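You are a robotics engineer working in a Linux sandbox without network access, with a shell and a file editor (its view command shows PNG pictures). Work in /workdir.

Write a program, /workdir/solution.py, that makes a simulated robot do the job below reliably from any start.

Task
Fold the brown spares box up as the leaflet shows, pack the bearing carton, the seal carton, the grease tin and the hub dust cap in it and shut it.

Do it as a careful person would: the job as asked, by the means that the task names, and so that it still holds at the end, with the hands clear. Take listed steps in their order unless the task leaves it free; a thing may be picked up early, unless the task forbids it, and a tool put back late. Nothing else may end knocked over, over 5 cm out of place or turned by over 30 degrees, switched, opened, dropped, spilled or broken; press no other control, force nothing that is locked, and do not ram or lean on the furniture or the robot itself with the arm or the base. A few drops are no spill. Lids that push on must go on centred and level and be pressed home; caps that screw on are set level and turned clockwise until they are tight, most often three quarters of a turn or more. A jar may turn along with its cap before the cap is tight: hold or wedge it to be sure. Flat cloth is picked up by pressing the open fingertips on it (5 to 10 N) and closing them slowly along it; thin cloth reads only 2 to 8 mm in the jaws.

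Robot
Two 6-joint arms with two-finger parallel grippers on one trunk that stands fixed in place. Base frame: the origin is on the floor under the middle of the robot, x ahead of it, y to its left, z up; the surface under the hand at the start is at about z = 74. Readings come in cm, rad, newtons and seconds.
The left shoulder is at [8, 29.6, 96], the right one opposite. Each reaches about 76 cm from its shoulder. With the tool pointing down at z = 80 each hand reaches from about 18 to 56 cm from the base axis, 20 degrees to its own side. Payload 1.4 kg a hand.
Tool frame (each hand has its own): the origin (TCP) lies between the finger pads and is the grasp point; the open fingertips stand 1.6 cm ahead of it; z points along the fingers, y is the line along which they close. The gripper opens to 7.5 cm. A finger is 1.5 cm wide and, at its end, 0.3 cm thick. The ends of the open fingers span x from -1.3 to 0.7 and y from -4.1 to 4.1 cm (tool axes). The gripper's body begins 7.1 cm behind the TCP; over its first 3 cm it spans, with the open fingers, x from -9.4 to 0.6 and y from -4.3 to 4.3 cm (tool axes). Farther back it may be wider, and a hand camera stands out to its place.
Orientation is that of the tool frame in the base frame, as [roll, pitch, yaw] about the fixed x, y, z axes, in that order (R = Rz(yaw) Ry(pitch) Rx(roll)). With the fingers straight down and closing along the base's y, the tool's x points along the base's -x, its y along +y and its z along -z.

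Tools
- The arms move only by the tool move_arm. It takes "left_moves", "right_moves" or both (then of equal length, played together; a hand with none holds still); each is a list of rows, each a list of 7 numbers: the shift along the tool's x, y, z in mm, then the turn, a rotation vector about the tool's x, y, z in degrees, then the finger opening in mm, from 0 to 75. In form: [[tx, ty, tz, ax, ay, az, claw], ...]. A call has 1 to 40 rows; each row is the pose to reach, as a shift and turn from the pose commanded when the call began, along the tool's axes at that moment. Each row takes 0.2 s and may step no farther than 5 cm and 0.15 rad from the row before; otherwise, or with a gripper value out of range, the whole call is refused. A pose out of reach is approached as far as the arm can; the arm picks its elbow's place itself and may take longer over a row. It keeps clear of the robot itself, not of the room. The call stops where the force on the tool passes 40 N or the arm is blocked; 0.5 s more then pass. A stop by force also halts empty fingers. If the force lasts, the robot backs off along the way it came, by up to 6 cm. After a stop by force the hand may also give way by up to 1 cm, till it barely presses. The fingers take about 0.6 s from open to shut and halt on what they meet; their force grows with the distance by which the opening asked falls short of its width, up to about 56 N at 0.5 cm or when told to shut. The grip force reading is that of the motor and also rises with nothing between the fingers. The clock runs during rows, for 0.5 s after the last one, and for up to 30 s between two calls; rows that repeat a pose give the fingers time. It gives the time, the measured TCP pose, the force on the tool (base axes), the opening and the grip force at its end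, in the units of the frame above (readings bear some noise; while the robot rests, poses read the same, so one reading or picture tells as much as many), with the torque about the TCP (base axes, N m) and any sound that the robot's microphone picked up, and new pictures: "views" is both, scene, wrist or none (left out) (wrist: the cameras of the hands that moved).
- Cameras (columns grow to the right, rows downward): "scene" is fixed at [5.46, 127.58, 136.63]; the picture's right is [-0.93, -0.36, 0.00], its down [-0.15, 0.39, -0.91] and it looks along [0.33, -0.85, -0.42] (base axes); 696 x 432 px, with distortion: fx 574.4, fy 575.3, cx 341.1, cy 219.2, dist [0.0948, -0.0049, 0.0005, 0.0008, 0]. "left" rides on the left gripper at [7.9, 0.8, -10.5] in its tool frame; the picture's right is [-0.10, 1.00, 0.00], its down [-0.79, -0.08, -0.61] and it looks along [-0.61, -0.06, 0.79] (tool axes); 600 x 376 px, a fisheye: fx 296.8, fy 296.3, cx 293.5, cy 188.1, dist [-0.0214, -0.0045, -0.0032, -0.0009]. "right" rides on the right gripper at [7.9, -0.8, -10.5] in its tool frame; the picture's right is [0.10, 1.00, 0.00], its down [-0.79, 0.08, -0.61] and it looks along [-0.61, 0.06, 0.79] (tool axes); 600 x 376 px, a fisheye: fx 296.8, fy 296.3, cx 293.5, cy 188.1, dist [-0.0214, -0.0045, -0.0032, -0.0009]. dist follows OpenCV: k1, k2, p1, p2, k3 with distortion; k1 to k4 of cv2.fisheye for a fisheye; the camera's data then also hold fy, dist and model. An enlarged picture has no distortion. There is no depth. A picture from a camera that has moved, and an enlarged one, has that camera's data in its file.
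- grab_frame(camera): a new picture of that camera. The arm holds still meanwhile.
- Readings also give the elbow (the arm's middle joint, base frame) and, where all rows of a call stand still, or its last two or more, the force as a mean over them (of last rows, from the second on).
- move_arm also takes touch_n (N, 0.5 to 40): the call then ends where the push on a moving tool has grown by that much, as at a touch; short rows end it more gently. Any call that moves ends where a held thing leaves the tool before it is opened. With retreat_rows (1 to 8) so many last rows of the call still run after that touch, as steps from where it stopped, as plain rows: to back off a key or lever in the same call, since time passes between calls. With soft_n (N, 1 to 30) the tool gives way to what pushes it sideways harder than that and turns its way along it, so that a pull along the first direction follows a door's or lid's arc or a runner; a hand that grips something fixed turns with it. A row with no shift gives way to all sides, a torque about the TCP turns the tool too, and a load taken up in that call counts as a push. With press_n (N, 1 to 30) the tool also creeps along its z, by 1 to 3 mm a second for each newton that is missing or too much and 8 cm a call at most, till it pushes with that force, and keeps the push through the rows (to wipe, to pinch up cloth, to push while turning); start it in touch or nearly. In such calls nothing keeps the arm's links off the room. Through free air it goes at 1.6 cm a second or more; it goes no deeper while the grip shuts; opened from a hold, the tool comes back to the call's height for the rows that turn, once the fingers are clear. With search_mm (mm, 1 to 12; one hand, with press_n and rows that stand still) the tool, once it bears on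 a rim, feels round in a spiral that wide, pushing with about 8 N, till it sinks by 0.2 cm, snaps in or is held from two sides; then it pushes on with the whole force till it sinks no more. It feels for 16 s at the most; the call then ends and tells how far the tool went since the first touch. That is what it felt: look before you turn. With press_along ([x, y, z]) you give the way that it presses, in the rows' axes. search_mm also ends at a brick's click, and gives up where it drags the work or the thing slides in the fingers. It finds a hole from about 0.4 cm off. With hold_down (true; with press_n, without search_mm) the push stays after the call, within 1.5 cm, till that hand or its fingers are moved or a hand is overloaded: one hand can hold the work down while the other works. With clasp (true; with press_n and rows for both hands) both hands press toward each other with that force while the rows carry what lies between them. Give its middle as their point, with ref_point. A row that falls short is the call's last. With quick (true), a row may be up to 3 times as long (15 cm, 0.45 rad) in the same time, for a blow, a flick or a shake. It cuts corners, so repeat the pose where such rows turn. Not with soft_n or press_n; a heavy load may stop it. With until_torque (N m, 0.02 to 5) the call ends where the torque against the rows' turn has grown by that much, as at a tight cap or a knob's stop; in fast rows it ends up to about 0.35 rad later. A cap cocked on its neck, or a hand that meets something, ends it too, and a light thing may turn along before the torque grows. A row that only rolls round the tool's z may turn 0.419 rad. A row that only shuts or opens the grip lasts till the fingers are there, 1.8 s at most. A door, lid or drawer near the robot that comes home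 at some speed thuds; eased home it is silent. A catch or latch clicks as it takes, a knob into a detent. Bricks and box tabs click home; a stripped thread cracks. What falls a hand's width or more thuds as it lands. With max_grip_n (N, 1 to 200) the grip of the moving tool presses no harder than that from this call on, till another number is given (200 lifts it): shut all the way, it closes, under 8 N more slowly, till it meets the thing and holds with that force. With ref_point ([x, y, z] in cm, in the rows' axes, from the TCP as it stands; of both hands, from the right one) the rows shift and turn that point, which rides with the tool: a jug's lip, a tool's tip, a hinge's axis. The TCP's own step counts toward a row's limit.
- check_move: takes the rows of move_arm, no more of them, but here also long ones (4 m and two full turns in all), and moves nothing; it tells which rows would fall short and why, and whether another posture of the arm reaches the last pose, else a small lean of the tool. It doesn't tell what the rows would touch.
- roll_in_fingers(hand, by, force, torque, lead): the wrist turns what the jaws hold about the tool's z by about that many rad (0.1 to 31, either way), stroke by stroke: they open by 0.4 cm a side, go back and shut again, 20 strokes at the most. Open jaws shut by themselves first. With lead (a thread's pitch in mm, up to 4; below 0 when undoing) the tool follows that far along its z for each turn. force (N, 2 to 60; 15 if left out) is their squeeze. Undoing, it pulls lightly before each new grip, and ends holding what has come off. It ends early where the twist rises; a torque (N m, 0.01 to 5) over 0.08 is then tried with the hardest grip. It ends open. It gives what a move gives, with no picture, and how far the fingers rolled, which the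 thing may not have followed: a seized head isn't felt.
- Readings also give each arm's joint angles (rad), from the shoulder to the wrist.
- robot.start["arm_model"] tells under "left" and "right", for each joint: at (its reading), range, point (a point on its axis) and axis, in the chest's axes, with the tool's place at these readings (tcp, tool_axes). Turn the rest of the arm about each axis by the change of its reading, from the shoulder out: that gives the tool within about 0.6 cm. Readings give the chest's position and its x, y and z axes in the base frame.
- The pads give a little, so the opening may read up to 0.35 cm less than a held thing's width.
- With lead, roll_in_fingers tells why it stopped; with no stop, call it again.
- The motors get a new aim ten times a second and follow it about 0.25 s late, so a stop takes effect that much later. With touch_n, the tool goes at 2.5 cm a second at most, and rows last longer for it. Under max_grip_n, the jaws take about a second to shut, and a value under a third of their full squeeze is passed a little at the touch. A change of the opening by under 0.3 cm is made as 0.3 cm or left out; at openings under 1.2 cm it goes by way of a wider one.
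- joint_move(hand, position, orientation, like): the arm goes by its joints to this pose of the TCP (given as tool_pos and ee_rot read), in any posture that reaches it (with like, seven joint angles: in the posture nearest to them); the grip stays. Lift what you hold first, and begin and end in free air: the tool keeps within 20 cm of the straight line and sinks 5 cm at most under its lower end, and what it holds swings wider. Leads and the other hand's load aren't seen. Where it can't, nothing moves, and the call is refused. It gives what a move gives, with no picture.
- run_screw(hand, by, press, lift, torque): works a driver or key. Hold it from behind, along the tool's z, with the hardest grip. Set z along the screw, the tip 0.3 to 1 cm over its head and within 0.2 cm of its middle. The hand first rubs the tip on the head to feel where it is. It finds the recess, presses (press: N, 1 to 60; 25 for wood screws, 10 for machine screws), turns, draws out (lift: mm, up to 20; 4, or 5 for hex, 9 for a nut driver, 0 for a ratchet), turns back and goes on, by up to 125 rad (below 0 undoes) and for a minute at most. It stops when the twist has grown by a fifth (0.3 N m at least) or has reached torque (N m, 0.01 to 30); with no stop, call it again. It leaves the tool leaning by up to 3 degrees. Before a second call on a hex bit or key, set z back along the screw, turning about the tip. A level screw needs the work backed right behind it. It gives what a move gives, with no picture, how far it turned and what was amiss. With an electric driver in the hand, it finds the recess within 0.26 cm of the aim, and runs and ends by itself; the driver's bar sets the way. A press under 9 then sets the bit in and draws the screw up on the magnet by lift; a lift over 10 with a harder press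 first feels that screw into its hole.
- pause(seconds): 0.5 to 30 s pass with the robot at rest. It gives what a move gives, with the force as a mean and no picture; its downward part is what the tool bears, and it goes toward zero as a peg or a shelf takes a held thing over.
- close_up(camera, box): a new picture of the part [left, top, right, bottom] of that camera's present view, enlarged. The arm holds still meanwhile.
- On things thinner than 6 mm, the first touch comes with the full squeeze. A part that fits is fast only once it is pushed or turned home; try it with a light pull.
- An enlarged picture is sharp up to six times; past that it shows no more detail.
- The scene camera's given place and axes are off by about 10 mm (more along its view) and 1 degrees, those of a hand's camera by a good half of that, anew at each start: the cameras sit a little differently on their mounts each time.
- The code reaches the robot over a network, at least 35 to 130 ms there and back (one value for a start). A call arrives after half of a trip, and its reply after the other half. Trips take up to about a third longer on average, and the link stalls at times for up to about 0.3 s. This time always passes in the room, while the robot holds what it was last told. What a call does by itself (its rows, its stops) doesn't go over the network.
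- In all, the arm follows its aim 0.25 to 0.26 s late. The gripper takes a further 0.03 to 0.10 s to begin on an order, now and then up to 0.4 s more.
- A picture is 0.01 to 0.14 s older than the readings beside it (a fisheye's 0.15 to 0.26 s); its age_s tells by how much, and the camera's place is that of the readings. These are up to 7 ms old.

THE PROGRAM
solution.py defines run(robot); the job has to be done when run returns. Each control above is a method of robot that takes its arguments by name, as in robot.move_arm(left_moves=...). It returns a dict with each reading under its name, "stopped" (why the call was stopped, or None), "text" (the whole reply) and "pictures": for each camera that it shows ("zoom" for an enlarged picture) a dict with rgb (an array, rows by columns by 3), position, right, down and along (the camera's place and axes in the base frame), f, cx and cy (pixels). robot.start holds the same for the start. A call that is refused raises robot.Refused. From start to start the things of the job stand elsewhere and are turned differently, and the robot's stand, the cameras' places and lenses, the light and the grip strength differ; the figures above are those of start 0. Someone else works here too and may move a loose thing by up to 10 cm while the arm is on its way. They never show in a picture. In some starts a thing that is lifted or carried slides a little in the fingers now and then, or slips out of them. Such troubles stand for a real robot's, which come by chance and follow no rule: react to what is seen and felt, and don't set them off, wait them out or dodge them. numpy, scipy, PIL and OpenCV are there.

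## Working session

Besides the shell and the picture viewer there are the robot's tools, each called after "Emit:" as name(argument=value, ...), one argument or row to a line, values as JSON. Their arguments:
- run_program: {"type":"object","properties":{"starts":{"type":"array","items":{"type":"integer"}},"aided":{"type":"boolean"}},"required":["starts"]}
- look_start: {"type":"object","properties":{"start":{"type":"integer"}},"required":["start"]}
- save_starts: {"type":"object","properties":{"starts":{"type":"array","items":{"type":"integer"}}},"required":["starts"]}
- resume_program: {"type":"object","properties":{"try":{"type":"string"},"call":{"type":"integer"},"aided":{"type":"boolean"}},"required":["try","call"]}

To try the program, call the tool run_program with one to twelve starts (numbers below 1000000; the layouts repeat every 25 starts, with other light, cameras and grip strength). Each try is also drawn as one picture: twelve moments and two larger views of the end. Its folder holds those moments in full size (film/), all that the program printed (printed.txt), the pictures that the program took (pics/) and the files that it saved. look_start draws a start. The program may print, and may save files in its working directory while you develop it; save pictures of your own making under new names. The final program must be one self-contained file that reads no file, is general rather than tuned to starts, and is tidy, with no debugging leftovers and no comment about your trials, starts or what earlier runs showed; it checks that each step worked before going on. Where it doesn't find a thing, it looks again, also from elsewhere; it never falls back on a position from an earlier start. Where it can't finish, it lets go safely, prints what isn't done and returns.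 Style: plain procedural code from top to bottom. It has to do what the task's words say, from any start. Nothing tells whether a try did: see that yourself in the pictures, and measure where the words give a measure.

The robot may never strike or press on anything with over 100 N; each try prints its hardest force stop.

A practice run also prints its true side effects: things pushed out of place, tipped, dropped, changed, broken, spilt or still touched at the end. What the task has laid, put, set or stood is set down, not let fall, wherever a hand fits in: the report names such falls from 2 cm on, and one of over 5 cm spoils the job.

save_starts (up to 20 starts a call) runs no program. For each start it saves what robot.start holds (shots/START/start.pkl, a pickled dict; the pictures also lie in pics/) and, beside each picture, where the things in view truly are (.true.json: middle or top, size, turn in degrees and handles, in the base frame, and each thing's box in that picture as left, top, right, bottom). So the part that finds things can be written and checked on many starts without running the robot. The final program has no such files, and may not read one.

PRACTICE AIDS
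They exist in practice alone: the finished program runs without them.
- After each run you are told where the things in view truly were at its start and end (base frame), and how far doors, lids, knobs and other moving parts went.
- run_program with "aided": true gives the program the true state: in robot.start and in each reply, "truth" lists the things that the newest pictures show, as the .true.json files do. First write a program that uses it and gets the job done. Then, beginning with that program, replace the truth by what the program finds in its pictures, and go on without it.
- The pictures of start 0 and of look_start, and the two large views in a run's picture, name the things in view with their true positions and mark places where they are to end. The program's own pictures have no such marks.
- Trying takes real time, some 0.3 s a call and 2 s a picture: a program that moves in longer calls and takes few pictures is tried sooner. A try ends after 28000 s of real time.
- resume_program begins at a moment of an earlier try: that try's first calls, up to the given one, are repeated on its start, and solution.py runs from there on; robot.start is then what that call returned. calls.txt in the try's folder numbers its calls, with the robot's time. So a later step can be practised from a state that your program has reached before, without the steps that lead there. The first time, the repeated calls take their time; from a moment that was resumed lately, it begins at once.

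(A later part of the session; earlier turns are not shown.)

```bash
cd /workdir && cat src/d_fold.py
```

```text
# ---------------------------------------------------------------- hand poses in the box frame

def aim_at(at, along, camera, point=(0, 0, 1.6)):
    """Pose of a tool that points along a way, its camera to one side and its point at a place (all box frame)."""
    z = unit(along)
    x = unit(camera - np.dot(camera, z) * z)
    return box_frame() @ pose(at, np.column_stack([x, BOX["mirror"] * np.cross(z, x), z])) @ pose(-np.asarray(point, float))


def slant(toward, degrees):
    """A way that leans from straight down toward a level way."""
    return np.sin(np.radians(degrees)) * unit(toward) - np.cos(np.radians(degrees)) * Z


def astride(way, at, tilt, point=(0, 0, 1.6)):
    """Pose of jaws that close across a crease, the fingers tilted outward over it and leaning along it."""
    along = slant(way["out"], tilt) * np.cos(np.radians(way["lean"])) + way["toward"] * np.sin(np.radians(way["lean"]))
    return aim_at(at + way["shift"] * way["toward"], along, -way["toward"], point)


def inner_tip(way, width):
    """The middle of the rounded end of the finger that is on the floor panel's side, in the tool frame."""
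    side = -np.sign(astride(way, 0 * Z, 0)[:3, 1] @ from_box(way["out"]))
    return np.array([0.5 * np.sign(way["lean"]), side * (width / 2 + 0.16), 1.44])


def outer_tip(way, width):
    return inner_tip(way, width) * [1, -1, 1]


def on_panel(name, angle, inside):
    """The point so far inside the free edge of a panel that is folded by the angle."""
    panel, angles = PANELS[name], dict.fromkeys(PANELS, 0.0)
    angles[name] = angle
    return carry(panel_frames(angles)[name], panel["crease"] + (panel["length"] - inside) * panel["out"])


def box_dots(skip=()):
    frames = panel_frames(BOX["angles"])
    return np.vstack([carry(box_frame() @ frames[name], panel["dots"]) for name, panel in PANELS.items() if name not in skip])


def room(hand, tool, dots):
    """How well a pose suits an arm: the least of its margins to joint ends, the robot's body, the table and the dots."""
    q = joint_angles(hand, tool @ ARM[hand]["warp"])
    balls = np.vstack([HAND_BALLS, (-8.4, 0, -5.2, 1.5)])
    link = about(Z, -SIDE[hand] * np.degrees(q[0])) @ about(Y, np.degrees(sum(q[1:4]))) @ Z
    centres = np.vstack([carry(tool, balls[:, :3]), carry(tool, [-4.4, 0, -16.63]) - 7.4 * link])
    radii = np.r_[balls[:, 3], 3.5]
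    body = np.hypot(np.maximum(centres[:, 0] - BODY_FRONT, 0), np.maximum(centres[:, 2] - BODY_TOP, 0)) - radii
    things = cdist(centres, dots).min(1) - radii
    return min(25 * (slack(q) - 0.05), body.min() - 2, 5 * (np.min(centres[:, 2] - radii) - TABLE - 0.4), 4 * (things.min() - 0.4))


def best_way(name, spots, places, leans, press=0):
    """The hand, its side, lean and place along a crease that leave the most room at the spots (point, tilt) and can press."""
    out, best = PANELS[name]["out"], dict(margin=-99, score=-99)
    shifts = [box_frame(place) @ inverse(box_frame()) for place in places]
    dots = [carry(shift, box_dots(skip=(name, "inner wall"))) for shift in shifts]
    aside = 4 if name.endswith("side") else 2 if name == "wall top" else 3.5
    for hand, toward, lean, shift in product(HANDS, (np.cross(out, Z), np.cross(Z, out)), leans, (0, aside, -aside)):
        way = dict(hand=hand, out=out, toward=toward, lean=lean, shift=shift)
        q = joint_angles(hand, astride(way, *spots[-1]))
        cost, margin = 0.04 * abs(lean) + 0.1 * abs(shift) + 0.7 * give(hand, q, 1.6 * Z, -press * Z)[1], 6
        for (at, tilt), i in product(spots, range(len(places))):
            if margin - cost > best["score"]:
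                margin = min(margin, room(hand, shifts[i] @ astride(way, at, tilt), dots[i]))
        if margin - cost > best["score"]:
            best = dict(way, margin=margin, score=margin - cost)
    show(name, best)  # dev
    return best


def come_over(way, tool, grip):
    """Send the other hand to its rest, bring this one to a pose over the box and see that the box is still there."""
    if way.get("margin", 0) < -3:
        raise Failed("the panel is out of reach")
    to_rest(OTHER[way["hand"]])
    swing(way["hand"], tool, grip, rest=2)
    check_box(way["hand"])


def expect_card(hand):
    if not 0.08 < opening(hand) < 0.9:
        raise Failed(f"the {hand} hand missed the card")


def hold_down(hand, at, force, along, camera, check=False):
    """Press the shut fingertips on a point of the box and leave them there."""
    tool = aim_at(np.asarray(at, float), along, camera)
    swing(hand, raised(tool, 8), 0, rest=2)
    if check:
        check_box(hand)
    go({hand: [raised(tool, 1)]})
    go({hand: [tool] + [(tool, 0, -share * force * Z) for share in (0.3, 0.6, 1)]}, speed=4)


def let_go(hand):
    tool = ARM[hand]["aim"]
    go({hand: [(tool, 0, 0 * Z), raised(tool, 1), raised(backed(tool, 7), 1)]})


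# ---------------------------------------------------------------- sliding the box to where the hands reach a step best

# Where the box lies (x, y, turn) for each step, for a lid that lies to the right.
STATIONS = FOR_SIDES, FOR_FRONT, FOR_WINGS, FOR_LID = (42, -3, 134), (40, 4.5, 167), (30.3, 18, 226), (39, 2.5, 202)


def change_to(station):
    """The slide and turn that bring the box to a station."""
    x, y, yaw = station
    change = np.array([x, y, yaw] if BOX["mirror"] > 0 else [x, -y, 180 - yaw]) - BOX["place"]
    return np.r_[change[:2], wrap(change[2])]


def swept_ground():
    """Points on the table that the box passes over on its way through all the stations."""
    stops = [BOX["place"]] + [BOX["place"] + change_to(station) for station in STATIONS]
    flat = np.vstack([panel["dots"] for panel in PANELS.values()])
    return cKDTree(np.vstack([carry(box_frame(place), flat)[:, :2] for a, b in zip(stops, stops[1:]) for place in np.linspace(a, b, 8)]))


def is_at(station):
    change = change_to(station)
    return np.linalg.norm(change[:2]) < 2 and abs(change[2]) < 4.5


def slide_flat(change):
    """Press a fingertip on each end of the flat blank and slide it along the table."""
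    spots = [[(0, -17.7), (11.4, -12), (-11.4, -12), (0, -11.8)], [(0, 34), (-10.4, 26), (10.4, 26), (0, 28), (0, 20)]]
    dots, paths = box_dots(), {}
    for share in (1, 0.7, 0.4):
        places, paths = [BOX["place"] + part * change for part in np.linspace(0, share, 7)], {}
        for hand, choices in zip(BOX["hands"], spots):
            for spot in choices:
                tips = [carry(box_frame(place), (*spot, 0.3)) for place in places]
                path = [hand_pose(hand, tip, np.clip(2.5 * (span(hand, tip) - 40), 0, 40)) for tip in tips]
                if hand not in paths and min(room(hand, tool, dots) for tool in path) > 1:
                    paths[hand] = path
                    print("  slide", hand, spot, share)  # dev
        if len(paths) == 2:
            break
    else:
        raise Failed("the flat box is out of reach")
    to_rest(HANDS[1])
    for hand, path in paths.items():
        swing(hand, raised(path[0], 4), 0)
    go({hand: [raised(path[0], 1), path[0], (path[0], 0, -8 * Z)] for hand, path in paths.items()}, speed=4)
    for hand, path in paths.items():
        ways = np.gradient([tool[:3, 3] for tool in path], axis=0)
        paths[hand] = [(tool, 0, 3.5 * way / (np.linalg.norm(way) + 0.1) - 8 * Z) for tool, way in zip(path, ways)]
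    go(paths, speed=6, rest=2)
    go({hand: [(path[-1][0], 0, 0 * Z), raised(path[-1][0], 5)] for hand, path in paths.items()})
    BOX["place"] = BOX["place"] + 0.85 * share * change


def slide_to(station):
    """Slide the box to a station: by a side wall, once one stands."""
    change = change_to(station)
    handles = [name for name in ("near side", "far side") if BOX["angles"][name] > 55]
    if not handles:
        return slide_flat(change)
    places, ways = [BOX["place"] + share * change for share in np.linspace(0, 1, 9)], []
    for name in handles:
        at, tilt = on_panel(name, BOX["angles"][name], 2), BOX["angles"][name] - 90
        ways.append(dict(best_way(name, [(at, tilt), (at + 5 * Z, tilt)], places[::4], (0, 15, -15, 30)), at=at, tilt=tilt))
    way = max(ways, key=lambda way: way["score"])
    hand, tool = way["hand"], astride(way, way["at"], way["tilt"])
    come_over(way, raised(backed(tool, 3.5), 2), 35)
    go({hand: [backed(tool, 3.5), tool, (tool, 0)]}, speed=6, rest=2, max_grip_n=200)
    expect_card(hand)
    path = [box_frame(place) @ inverse(box_frame()) @ tool for place in places]
    BOX["place"] = places[-1]
    go({hand: [raised(tool, 0.15) for tool in path] + path[-1:]}, speed=9, rest=2)
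    go({hand: [(path[-1], 30), backed(path[-1], 5)]})


# ---------------------------------------------------------------- folding a panel whose neighbour lies on the table

def pinch_up(name):
    """Press one fingertip on the neighbour, close the other on the panel's edge and tilt the hand, which lifts the edge."""
    length, edge, start = PANELS[name]["length"], on_panel(name, 0, 0), on_panel(name, 0, 3.5)
    way = best_way(name, [(on_panel(name, 57, length / 2), 57), (start + 5 * Z, -5), (start, -5)], [BOX["place"]], (0, 8, -8, 14, 20), 26)
    hand, inward, width, shut = way["hand"], -from_box(way["out"]), min(length + 1.4, 6.9), 10 * length - 7
    wide, firm = width + 0.6, 26 - 2 * min(ARM[hand]["stops"], 2)

    def at(height, tilt, width, inside):
        return astride(way, edge - (inside + 0.16) * way["out"] + height * Z, tilt, inner_tip(way, width))

    come_over(way, at(5.5, -5, wide, width), 10 * wide)
    ARM[hand]["touch"] = inner_tip(way, 3)
    go({hand: [at(1.2, -5, wide, width)]})
    go({hand: [at(0.5, -4.5, wide, width)] + [(at(0.4, -3.5, wide, width), 10 * wide, -push * Z) for push in (6, 13, 19, firm - 3)]},
       speed=3, rest=1)
    go({hand: [(at(0.4, -3.5, width, width), shut)]}, speed=30, rest=5, max_grip_n=20)
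    for tilt, press, push, rest in ((3, firm, 7, 0), (11, firm, 7, 0), (20, firm, 5, 3), (40, 20, 1, 0), (57, 14, 0, 1), (30, 12, 0, 0)):
        width = opening(hand)
        ARM[hand]["touch"] = inner_tip(way, width)
        go({hand: [(at(0.3, tilt, width, width + 0.008 * min(tilt, 44)), shut, push * inward - press * Z)]}, speed=4, rest=rest)
        if tilt == 57: tell("pinched", hand)  # dev
        if opening(hand) < shut / 10 + 0.08:
            break
    width = opening(hand)
    go({hand: [(at(0.3, tilt, width, width + 0.3), 10 * width + 2, -8 * Z), (at(0.3, tilt, width + 1.5, width + 0.3), 10 * width + 15),
               (at(0.4, tilt, width + 1.5, width + 0.3), 10 * width + 15, 0 * Z), at(4.5, 10, width + 1.5, width + 0.3)]}, speed=6)
    ARM[hand]["touch"] = 1.6 * Z


def lift(name):
    """Tell whether a panel stands high enough to be taken by its faces, and pinch it up if not.

    A small angle is hard to see, so a panel that was just pinched gets the benefit of the doubt."""
    if BOX["angles"][name] > (7 if name in BOX["pinched"] else 30):
        BOX["angles"][name] = max(BOX["angles"][name], 24)
        return True
    pinch_up("wall top" if name == "inner wall" else name)
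    BOX["pinched"].add(name)
    return False


def face_grip(name, way, angle):
    """Pose that holds a panel by its faces at an angle; below 68 degrees the jaws scissor it."""
    tilt = max(angle - 90, -22)
    across = 2.0 * np.sin(np.radians(90 + tilt - angle))
    return astride(way, on_panel(name, angle, 2.0) + across / 2 * slant(way["out"], 90 + tilt), tilt)


def grip_and_bend(name, way, most):
    """Take a lifted panel by its faces and bend it to the angle most."""
    hand, begin, press = way["hand"], BOX["angles"][name], -6 * Z
    tool, width = face_grip(name, way, begin), 20 * np.sin(np.radians(max(68 - begin, 0)))
    come_over(way, raised(backed(tool, 2.5), 3), width + 16)
    BOX["pinched"].discard(name)
    go({hand: [backed(tool, 2.5), tool]}, speed=5, rest=1)
    go({hand: [(tool, width + 3), (tool, 0, press / 2)]}, speed=4, rest=1, max_grip_n=20)
    go({hand: [(face_grip(name, way, angle), 0, press) for angle in np.linspace(begin, max(begin, 68), 7)[1:]]}, speed=4, rest=2, max_grip_n=200)
    expect_card(hand)
    go({hand: [face_grip(name, way, angle) for angle in np.linspace(max(begin, 68), most, 10)[1:]]}, speed=7, rest=3)


def crease(name, force):
    """Bend a lifted panel right over and bear down on it, so that it springs back only to upright."""
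    most, last, begin = 150, 93, BOX["angles"][name]
    first = (on_panel(name, begin, 1.2), max(begin - 90, -22))
    spots = [(on_panel(name, most, 2), most - 90), (first[0] + 4 * Z, first[1]), first, (on_panel(name, 105, 2), 15)]
    way = best_way(name, spots, [BOX["place"]], (0, 15, -15, 30))
    hand, inward = way["hand"], -from_box(way["out"])
    grip_and_bend(name, way, most)
    tool = face_grip(name, way, most)
    go({hand: [(tool, 0, 6 * inward - 15 * Z), (tool, 0, 7 * inward - force * Z)]}, speed=5, rest=25, may_stop=True)
    tell("hard", hand)  # dev
    go({hand: [(tool, 0, -6 * Z)]})
    tool = face_grip(name, way, last)
    go({hand: [face_grip(name, way, angle) for angle in np.linspace(most, last, 6)[1:]] + [(tool, 0, 0 * Z), (tool, 35), tool, backed(tool, 4)]})
    BOX["angles"].update({other: -17 for other, panel in PANELS.items() if panel["parent"] == name}, **{name: 88})


# ---------------------------------------------------------------- the ears

def ear_grip(name, angle, flip):
    """Pose that holds an ear by its faces from above, the camera toward the ear's end (flip 1) or its crease (-1)."""
    panel = PANELS[name]
    frame = panel_frames({**BOX["angles"], name: angle, panel["parent"]: 87})[name]
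    up = PANELS[panel["parent"]]["out"]
    at = carry(frame, panel["crease"] + (3.8 + 0.5 * flip) * panel["out"] + 0.8 * up)
    return aim_at(at, frame[:3, :3] @ -up, flip * frame[:3, :3] @ panel["out"])


def turn_ear(name, hand):
    """Roll an ear inward. A back ear is bent farther and for longer, since the back wall can't push it in."""
    most, rest = (162, 25) if "back" in name else (152, 3)
    begin, dots, best = BOX["angles"][name], box_dots(), (0, 0)
    for flip in (1, -1):
        for angle in np.linspace(begin, most, 60):
            tool = ear_grip(name, angle, flip)
            if min(room(hand, tool, dots), room(hand, raised(tool, 3), dots)) < 0:
                break
            best = max(best, (angle, flip))
    most, flip = best
    print("  ear", name, hand, flip, round(most))  # dev
    if most < 125:
        raise Failed(f"the {name} is out of reach")
    tool = ear_grip(name, begin, flip)
    swing(hand, raised(tool, 6), 32, rest=0)
    go({hand: [backed(tool, 2.5), tool, (tool, 0)]}, speed=6, rest=2, max_grip_n=200)
    expect_card(hand)
    go({hand: [ear_grip(name, angle, flip) for angle in np.linspace(begin, most, 16)[1:]]}, speed=9, rest=rest)
    tell("ear", hand)  # dev
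    BOX["angles"][name] = most - 72
    tool = ear_grip(name, most - 66, flip)
    go({hand: [ear_grip(name, angle, flip) for angle in np.linspace(most, most - 66, 7)[1:]] + [(tool, 24), tool, backed(tool, 5)]}, speed=9)


def turn_ears(names, hand):
    """Turn ears in with one hand while the other holds the end of the box that is on its own side."""
    holder = OTHER[hand]
    at = np.array([0, -11 if holder == BOX["hands"][0] else 29, 0.3])
    to_rest(hand)
    hold_down(holder, at, 10, slant(-at[1] * Y, 20), carry(inverse(box_frame()), [6, 30 * SIDE[holder], TABLE]) - at, check=True)
    for name in names:
        turn_ear(name, hand)
    let_go(holder)


# ---------------------------------------------------------------- the front wall

LATCHED = {"front wall": 90, "wall top": 84, "inner wall": 96, "near front ear": 90, "far front ear": 90}


def front_way(shift):
    return dict(hand=BOX["hands"][0], out=-Y, toward=-X, lean=0, shift=shift)


def hold_floor():
    hold_down(BOX["hands"][1], (1.5, 2.8, 0.3), 22, slant(-Y, 25), X)


def raise_front():
    """Bend the inner wall over, then pull the front wall upright by it."""
    way = front_way(0)
    hand = way["hand"]

    def grip(front, total):
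        frame = panel_frames({**BOX["angles"], "front wall": front, "wall top": 0, "inner wall": total - front})["inner wall"]
        return astride(way, carry(frame, [0, -18.24, 0.15]), total - 90)

    grip_and_bend("inner wall", way, 120)
    go({hand: [(grip(0, total), 0, 0 * Z) for total in (110, 100)]})
    BOX["angles"]["inner wall"] = 100
    hold_floor()
    for low, high, push in ((0, 30, 4 * Z), (30, 88, 4 * from_box(Y) + 4 * Z)):
        go({hand: [(grip(front, 100 + front / 22), 0, push) for front in np.linspace(low, high, 7)[1:]]}, speed=6, rest=1)
    tell("front up", hand)  # dev
    tool = grip(55, 112)
    go({hand: [(grip(77, 107), 0, 0 * Z), grip(66, 109), tool, (tool, 45), tool, backed(tool, 4.5)]})
    BOX["angles"].update({"front wall": 40, "inner wall": 56})
    let_go(OTHER[hand])


def roll_over():
    """Push the front wall upright with one finger, roll the inner wall down with the other and press till the tabs click."""
    way, inward = front_way(-4), from_box(Y)
    hand = way["hand"]

    def at(y, z, tilt, width, push=0, down=0, lean=0):
        tool = astride(dict(way, lean=lean), np.array([0, y - 9.15, z]), tilt, outer_tip(way, width))
        return tool, 10 * width, push * inward - down * Z

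    def rolled(angle, push, down):
        cos, sin = np.cos(np.radians(angle)), np.sin(np.radians(angle))
        outer = np.array([-0.56, 3.0])
        across = np.array([-0.52 - 3.2 * cos + 0.31 * sin, 6.11 + 3.2 * sin + 0.31 * cos]) - outer
        return at(*outer, -np.degrees(np.arctan2(across[1], across[0])), np.linalg.norm(across) - 0.32, push, down)

    to_rest(OTHER[hand])
    swing(hand, at(-9, 13, -35, 5)[0], 50, rest=2)
    check_box(hand)
    hold_floor()
    go({hand: [at(-11, 9, -45, 5), at(-10, 3.2, -52, 5), at(-6, 3.2, -52, 5, 1), at(-3, 3.2, -52, 5, 1, 1)]})
    go({hand: [rolled(160, 1, 2)] + [rolled(angle, 0, 5 if angle < 200 else 8) for angle in range(170, 230, 10)]}, speed=4, rest=2)
    go({hand: [at(-0.4, 2.7, -5, 2.2, 1, 8)]}, speed=3, rest=1)
    go({hand: [(at(-0.3, 2.6, 0, 0.96)[0], 0, -8 * Z)]}, speed=3, rest=4, max_grip_n=200)
    tell("pinched", hand)  # dev
    STATE["clicks"] = 0
    if opening(hand) < 1.3:
        tool = at(-0.3, 1.3, 0, 0.96, lean=-18)[0]
        go({hand: [(at(-0.3, 1.8, 0, 0.96, lean=-10)[0], 13, -3 * Z)]}, speed=4, rest=1)
        ARM[hand]["touch"] = np.array([-8.5, 0, -6.1])
        go({hand: [(tool, 13, -force * Z) for force in (8, 18, 25)]}, speed=3, rest=2)
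        for grip in (7.5, 7, 6, 0, 0):
            if STATE["clicks"] < 2:
                go({hand: [(tool, grip)]}, speed=30, rest=5)
                go({hand: [(tool, 13)]}, speed=30, rest=5)
                tell(f"cycle {grip}", hand)  # dev
        go({hand: [(tool, 13, 0 * Z)]}, speed=5)
        ARM[hand]["touch"] = 1.6 * Z
    tool = ARM[hand]["aim"]
    go({hand: [(tool, 30, 0 * Z), raised(tool, 9)]})
    if STATE["clicks"]:
        BOX["angles"].update(LATCHED)
    let_go(OTHER[hand])


# ---------------------------------------------------------------- the back wall and the lid

def raise_lid():
    """Take the flap and by it fold the lid's crease, then the back wall's, then the flap's own."""
    holder, hand = BOX["hands"]
    way = dict(hand=hand, out=Y, toward=-X, lean=38, shift=0)

    def grip(back, lid, flap, pull=0):
        frames = panel_frames({**BOX["angles"], "back wall": back, "lid": lid, "lid flap": flap})
        tool = astride(way, carry(frames["lid flap"], [0, 34.3, 0.15]), back + lid + flap - 90)
        return tool, 0, pull * from_box(frames["lid"][:3, 1])

    grip_and_bend("lid flap", way, 68)
    go({hand: [grip(0, 0, 68)]})
    BOX["angles"]["lid flap"] = 68
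    hold_down(holder, (0, 11.5, 0.3), 15, slant(Y, 20), about(Z, 300) @ X)
    go({hand: [(grip(0, lid, 70 - lid)[0], 0, 2 * Z) for lid in (10, 20, 30, 40, 55)]}, speed=6, rest=1)
    go({hand: [grip(0, 40, 30), grip(0, 22, 48)]}, speed=6)
    BOX["angles"].update({"lid": 22, "lid flap": 48})
    let_go(holder)
    hold_down(holder, (-2.5, -2, 0.3), 22, [0.21, 0.53, -1], about(Z, 240) @ X)
    go({hand: [grip(0, 35, 35), grip(0, 50, 20), grip(20, 50, 0, 5), grip(45, 42, -15, 4), grip(70, 32, -15, 5), grip(88, 25, -15, 6)]},
       speed=6, rest=2)
    go({hand: [grip(65, 22, -5), grip(45, 18, 15), grip(33, 14, 40), grip(33, 14, 70), grip(33, 14, 105)]}, rest=2)
    tool = grip(36, 18, 55)[0]
    go({hand: [tool, (tool, 35), tool, backed(tool, 5)]})
    BOX["angles"].update({"back wall": 24, "lid": 23, "lid flap": 51})
    let_go(holder)


def shut_lid():
    """One hand pushes the back wall and the lid over and backs them; the other tucks the flap in and presses the lid home."""
    front, rear = BOX["hands"]
    forward, way = -from_box(Y), dict(out=Y, toward=-X, lean=0, shift=0)
    leaning = dict(way, lean=25)

    def behind(y, z, tilt, width=0, push=0):
        return astride(leaning, np.array([0, y, z]), tilt, inner_tip(leaning, width)), 10 * width, push * forward

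    def backing(y, tilt, push):
        return astride(leaning, np.array([0, y, 3.4]), tilt, outer_tip(leaning, 7.3)), 73, push * forward

    def fork(lid, flap, push=0):
        frames = panel_frames({**BOX["angles"], "back wall": 90, "lid": lid, "lid flap": flap})
        lower = carry(frames["lid flap"], [0, 34.75, -0.16])
        across = carry(frames["lid"], [0, 30.25, -0.16]) - lower
        width = np.linalg.norm(across) - 0.32
        tool = astride(way, lower, np.degrees(np.arctan2(across[2], across[1])), inner_tip(way, width))
        return tool, 10 * width, push * from_box(frames["lid flap"][:3, 2])

    def on_top(z, tilt, width, down):
        return astride(way, np.array([0, -6.3, z]), tilt, outer_tip(way, width)), 10 * width, -down * Z

    stop = astride(way, np.array([0, -9.6, 3.5]), 55)
    come_over(dict(hand=front), raised(backed(stop, 4), 5), 0)
    swing(rear, behind(33, 11, -52)[0], 0)
    go({front: [backed(stop, 3), stop], rear: [behind(28, 7.5, -66), behind(19, 7.5, -70)]})
    go({front: [stop, (stop, 0, -1.5 * forward)], rear: [behind(14, 8.5, -68, 0, 2), behind(9.2, 10, -68, 0, 2)]}, speed=6, rest=1)
    go({rear: [backing(12, -68, 1), backing(9.6, -66, 2), backing(9.5, -44, 2)]}, speed=4, rest=1)
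    tell("backed")  # dev
    flap = min(BOX["angles"]["lid flap"], 52)
    go({front: [(backed(stop, 6), 40, 0 * Z), raised(backed(stop, 6), 11), raised(fork(54, flap)[0], 3)]})
    steps = ((63, flap, 0), (65, 78, 2.5), (69, 98, 4.5), (71, 104, 5), (78, 103, 4.5))
    go({front: [fork(*step) for step in steps], rear: [backing(9.5, -44, 1 + 0.6 * step[2]) for step in steps]}, speed=3, rest=1)
    tell("tucked", front)  # dev
    go({front: [on_top(8.9, 20, 3.2, 1), on_top(7, 0, 2.3, 3), on_top(5.8, 0, 2.3, 8)], rear: [backing(9.5, -44, 1)]}, speed=4, rest=3)
    go({front: [on_top(6, 0, 2.3, 0), on_top(22, 0, 2.3, 0)], rear: [behind(7, 10, -44, 7.3), behind(14, 17, -44, 7.3)]})
    BOX["angles"].update({"back wall": 89, "lid": 90, "lid flap": 88})
```

```bash
cd /workdir && cat src/e_run.py
```

```text
# ---------------------------------------------------------------- carrying the parts

def part_grip(place, heading, lean):
    """Pose of jaws round a part that lies on the table, the fingers leaning toward a heading."""
    return backed(pose([place[0], place[1], TABLE + 0.85 + 0.005 * lean], about(Z, heading) @ about(Y, -lean) @ DOWN), 1.1)


def grip_room(hand, tool, dots):
    """How well a grip suits an arm, the way in and out and the room for the open fingers counted."""
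    fingers = finger_balls(7.2)
    spare = min(np.min(cdist(carry(backed(tool, back), fingers[:, :3]), dots).min(1) - fingers[:, 3]) for back in (0, 2, 4))
    return min(3, 4 * (spare + 0.5), *(room(hand, near, dots) for near in (tool, raised(tool, 3), backed(tool, 7))))


def best_grip(name):
    """The margin, heading and lean of the best grip on a part."""
    part = PARTS[name]
    hand, place, dots = part["hand"], part["place"], obstacles(name)
    dots = np.vstack([dots[0], dots[(np.linalg.norm(dots[:, :2] - place[:2], axis=1) < 30) & (dots[:, 2] > TABLE + 0.5)]])
    home, grips = bearing(hand, place), []
    faces = place[2] + np.arange(0, 360, 90) if part["square"] else home + np.arange(-90, 91, 30)
    for face, askew, lean in product(faces, (0, 10, -10, 18, -18) if part["square"] else (0,), (12, 20, 30, 40, 48)):
        aside = abs(wrap(face + askew - home))
        if aside < 100:
            margin = grip_room(hand, part_grip(place, face + askew, lean), dots)
            grips.append((margin - 0.03 * lean - 0.1 * abs(askew) - 0.005 * aside, margin, face + askew, lean))
    return max(grips)[1:]


def pull_in(name):
    """Press on a part that is too far to grip and slide it toward the shoulder."""
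    part, dots = PARTS[name], obstacles()
    hand, top = part["hand"], np.r_[part["place"][:2], TABLE + part["height"]]
    inward = -about(Z, bearing(hand, top)) @ X
    poses = [hand_pose(hand, top + 0.5 * inward, lean, 0, roll) for lean in (40, 48, 58, 68) for roll in (0, 90, -90)]
    tool = max(poses, key=lambda tool: min(2, room(hand, tool, dots), room(hand, raised(tool, 3), dots)))
    end = pose(10 * inward) @ tool
    swing(hand, raised(tool, 3), 0)
    go({hand: [tool, (tool, 0, -5 * Z), (tool, 0, 2 * inward - 5 * Z), end, (end, 0, 0 * Z), raised(end, 4)]}, speed=5)
    part["place"][:2] += 8 * inward[:2]


def take(name):
    """Go to a part, looking again when the fingers are just above it, and grip it. Gives the grip's lean."""
    part = PARTS[name]
    hand = part["hand"]
    to_rest(OTHER[hand])
    for _ in range(5):
        if not find_part(name):
            raise Failed(f"the {name} is not where it was")
        margin, heading, lean = best_grip(name)
        print(f"  grip {name} {margin:.1f} {wrap(heading - bearing(hand, part['place'])):.0f} {lean}")  # dev
        if margin < 0 and span(hand, part["place"]) > 55:
            pull_in(name)
            continue
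        if margin < -2:
            raise Failed(f"there is no room to grip the {name}")
        grip, above = part_grip(part["place"], heading, lean), 3.2 / np.cos(np.radians(lean))
        swing(hand, backed(grip, 8))
        go({hand: [backed(grip, above)]}, speed=6, rest=2)
        if sight_part(name, False):
            grip = part_grip(part["place"], heading, lean)
            go({hand: [backed(grip, above - 0.5), grip]}, speed=6, rest=1)
            go({hand: [(grip, 0)]}, speed=30, rest=4, max_grip_n=20)
            if holds(name):
                return lean
            go({hand: [(grip, 75)]}, speed=30, rest=2)
        go({hand: [backed(grip, 8)]})
    raise Failed(f"the {name} could not be gripped")


def holds(name):
    return -0.5 < opening(PARTS[name]["hand"]) - PARTS[name]["width"] < 1.0


def set_down(name, tool):
    hand = PARTS[name]["hand"]
    go({hand: [raised(tool, 1)]}, speed=6)
    go({hand: [(tool, 0, -3 * Z), tool, tool, (tool, 0, 0 * Z)]}, speed=3, rest=1)
    held = holds(name)
    go({hand: [(tool, min(10 * PARTS[name]["width"] + 8, 75))]}, speed=30, rest=2, may_stop=True)
    go({hand: [raised(tool, 8 if span(hand, tool[:3, 3]) < 55 else 4)]})
    ARM[hand]["load"] = np.zeros((0, 4))
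    if not held:
        raise Failed(f"the {name} slipped out of the fingers")


def carry_part(name, goal, height):
    """Carry a gripped part at a height to a pose and set it down; if the way is barred, put it back."""
    part, hand = PARTS[name], PARTS[name]["hand"]
    grip = ARM[hand]["aim"]
    corners = carry(inverse(grip), part_corners(name, part["place"])[::1 if part["square"] else 3])
    ARM[hand]["load"], STATE["taking"] = np.c_[corners, np.full(len(corners), 0.3)], name
    try:
        go({hand: [raised(grip, height if span(hand, part["place"]) < 55 else 3)]})
        swing(hand, raised(goal, height), rest=2)
        if holds(name) and height > 5:
            check_box(hand)
    except Failed:
        if holds(name):
            swing(hand, raised(grip, height))
            set_down(name, grip)
        raise
    finally:
        STATE["taking"] = None
    if not holds(name):
        raise Failed(f"the {name} slipped out of the fingers")
    set_down(name, goal)
    moved = goal @ inverse(grip) @ on_table(*part["place"])
    part["place"] = np.array([moved[0, 3], moved[1, 3], np.degrees(np.arctan2(moved[1, 0], moved[0, 0]))])


def park(name):
    """Set a part down beside the robot, out of the way of the folding and within easy reach."""
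    part, hand, swept = PARTS[name], PARTS[name]["hand"], swept_ground()
    if swept.query(part["place"][:2])[0] > 7 and span(hand, part["place"]) < 52:
        return
    lean = take(name)
    others = [other["place"][:2] for other in PARTS.values() if other is not part]
    dots, spots = box_dots(), []
    for spot in product(range(24, 60), SIDE[hand] * np.arange(32, 60)):
        spare = min(swept.query(spot)[0] - 5, 1.5 * (STATE["busy"].query(spot)[0] - 3), cdist([spot], others).min() - 8,
                    0.5 * (54 - span(hand, spot)), room(hand, part_grip(spot, bearing(hand, spot), lean), dots[::20]), 4)
        spots.append((spare - 0.02 * np.linalg.norm(spot - part["place"][:2]), spot))
    spot = max(spots)[1]
    print("  park", name, np.round(max(spots)[0], 1), np.array(spot))  # dev
    carry_part(name, part_grip(spot, bearing(hand, spot), lean), 3.5)


def pack(name):
    """Set a part down in its quarter of the floor: the front hand fills the front row, the other the back row."""
    part, hand = PARTS[name], PARTS[name]["hand"]
    at = carry(inverse(box_frame()), np.r_[part["place"][:2], TABLE])
    inside = abs(at[0]) < 6 and -6.2 < at[1] < 6.5
    try:
        lean = take(name)
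    except Failed:
        if not inside or not find_part(name):
            raise
        back_off()
        part["packed"] = True
        return
    in_front = hand == BOX["hands"][0]
    column = sum(other["hand"] == hand and "packed" in other for other in PARTS.values())
    spot = carry(box_frame(), [7 * column - 3.5, -3.8 if in_front else 3.4, 0])
    way = from_box(Y if in_front else -X)
    goal = part_grip(spot, np.degrees(np.arctan2(way[1], way[0])), lean)
    below = [other["height"] for other in PARTS.values() if "packed" in other and np.linalg.norm(other["place"][:2] - spot[:2]) < 5.3]
    carry_part(name, raised(goal, 0.3 + max(below, default=0)), 7.5)
    part["packed"] = True


def move_part(name, step):
    """Do a step with a part; after a mishap find the box and the parts again and start the step anew."""
    for _ in range(5):
        try:
            return step(name)
        except Failed as failure:
            print(f"Trying again: {failure}.")
            back_off()
            look()
            survey()
    raise Failed(f"the {name} could not be moved")


# ---------------------------------------------------------------- the steps of the leaflet

EARS = ("near back ear", "near front ear", "far front ear", "far back ear")


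def stand_up(name, station):
    """Fold a side wall or a lid wing upright. Like each step below, it does one thing and tells whether all was done already."""
    if BOX["angles"][name] > 82:
        return True
    if not is_at(station):
        slide_to(station)
    elif lift(name):
        crease(name, 24 if name.endswith("side") else 20)


def lift_inner_wall():
    """Lift the inner wall's edge while the ears are not yet in the hand's way."""
    if is_at(FOR_FRONT):
        return lift("inner wall")
    slide_to(FOR_FRONT)


def fold_ears():
    names = [name for name in EARS if BOX["angles"][name] < 55]
    if not names:
        return True
    if not is_at(FOR_FRONT):
        slide_to(FOR_FRONT)
    elif names == [EARS[-1]]:
        turn_ears(names, BOX["hands"][1])
    else:
        turn_ears([name for name in names if name != EARS[-1]], BOX["hands"][0])


def fold_front():
    if BOX["angles"]["front wall"] > 82 and BOX["angles"]["wall top"] > 70:
        BOX["angles"].update(LATCHED)
        return True
    if not is_at(FOR_FRONT):
        slide_to(FOR_FRONT)
    elif BOX["angles"]["front wall"] > 25:
        roll_over()
    elif lift("inner wall"):
        raise_front()


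def fold_back():
    if BOX["angles"]["back wall"] > 12 and BOX["angles"]["lid flap"] > 35:
        return True
    if not is_at(FOR_LID):
        slide_to(FOR_LID)
    elif lift("lid flap"):
        raise_lid()


def shut():
    if BOX["angles"]["back wall"] > 80 and BOX["angles"]["back wall"] + BOX["angles"]["lid"] > 175:
        return True
    if not is_at(FOR_LID):
        slide_to(FOR_LID)
    else:
        shut_lid()


def work(what, panels, step, *arguments):
    """Go on with a step, looking at the box and the panels after each move, until it is seen to be done."""
    for _ in range(12):
        try:
            if step(*arguments):
                return
        except Failed as failure:
            print(f"Trying again: {failure}.")
            back_off()
        look(*panels)
    raise Failed(f"{what} could not be done")


def do_job():
    calibrate()
    survey()
    for i, name in enumerate(sorted(PARTS, key=lambda name: -PARTS[name]["place"][1])):
        PARTS[name]["hand"] = HANDS[i // 2]
    for name in sorted(PARTS, key=lambda name: -abs(PARTS[name]["place"][1])):
        move_part(name, park)
    look()
    for side in ("near", "far"):
        work(f"the {side} side wall", (f"{side} side", f"{side} front ear", f"{side} back ear"), stand_up, f"{side} side", FOR_SIDES)
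    work("lifting the inner wall", ("inner wall",), lift_inner_wall)
    work("the ears", EARS, fold_ears)
    work("the front wall", ("front wall", "inner wall"), fold_front)
    for name in ("far lid wing", "near lid wing"):
        work(f"the {name}", (name,), stand_up, name, FOR_WINGS)
    work("the back wall", ("back wall", "lid", "lid flap"), fold_back)
    for name in sorted(PARTS, key=lambda name: BOX["hands"].index(PARTS[name]["hand"])):
        move_part(name, pack)
    look("back wall", "lid", "lid flap")
    work("shutting the lid", ("back wall", "lid", "lid flap"), shut)


def run(robot):
    start_arms(robot)
    try:
        do_job()
        print("The box is folded, packed and shut.")
    except Failed as failure:
        print(f"Not finished: {failure}.")
        back_off()
    for hand in HANDS:
        try:
            to_rest(hand)
        except Failed as failure:
            print(f"The {hand} hand stays where it is: {failure}.")
```

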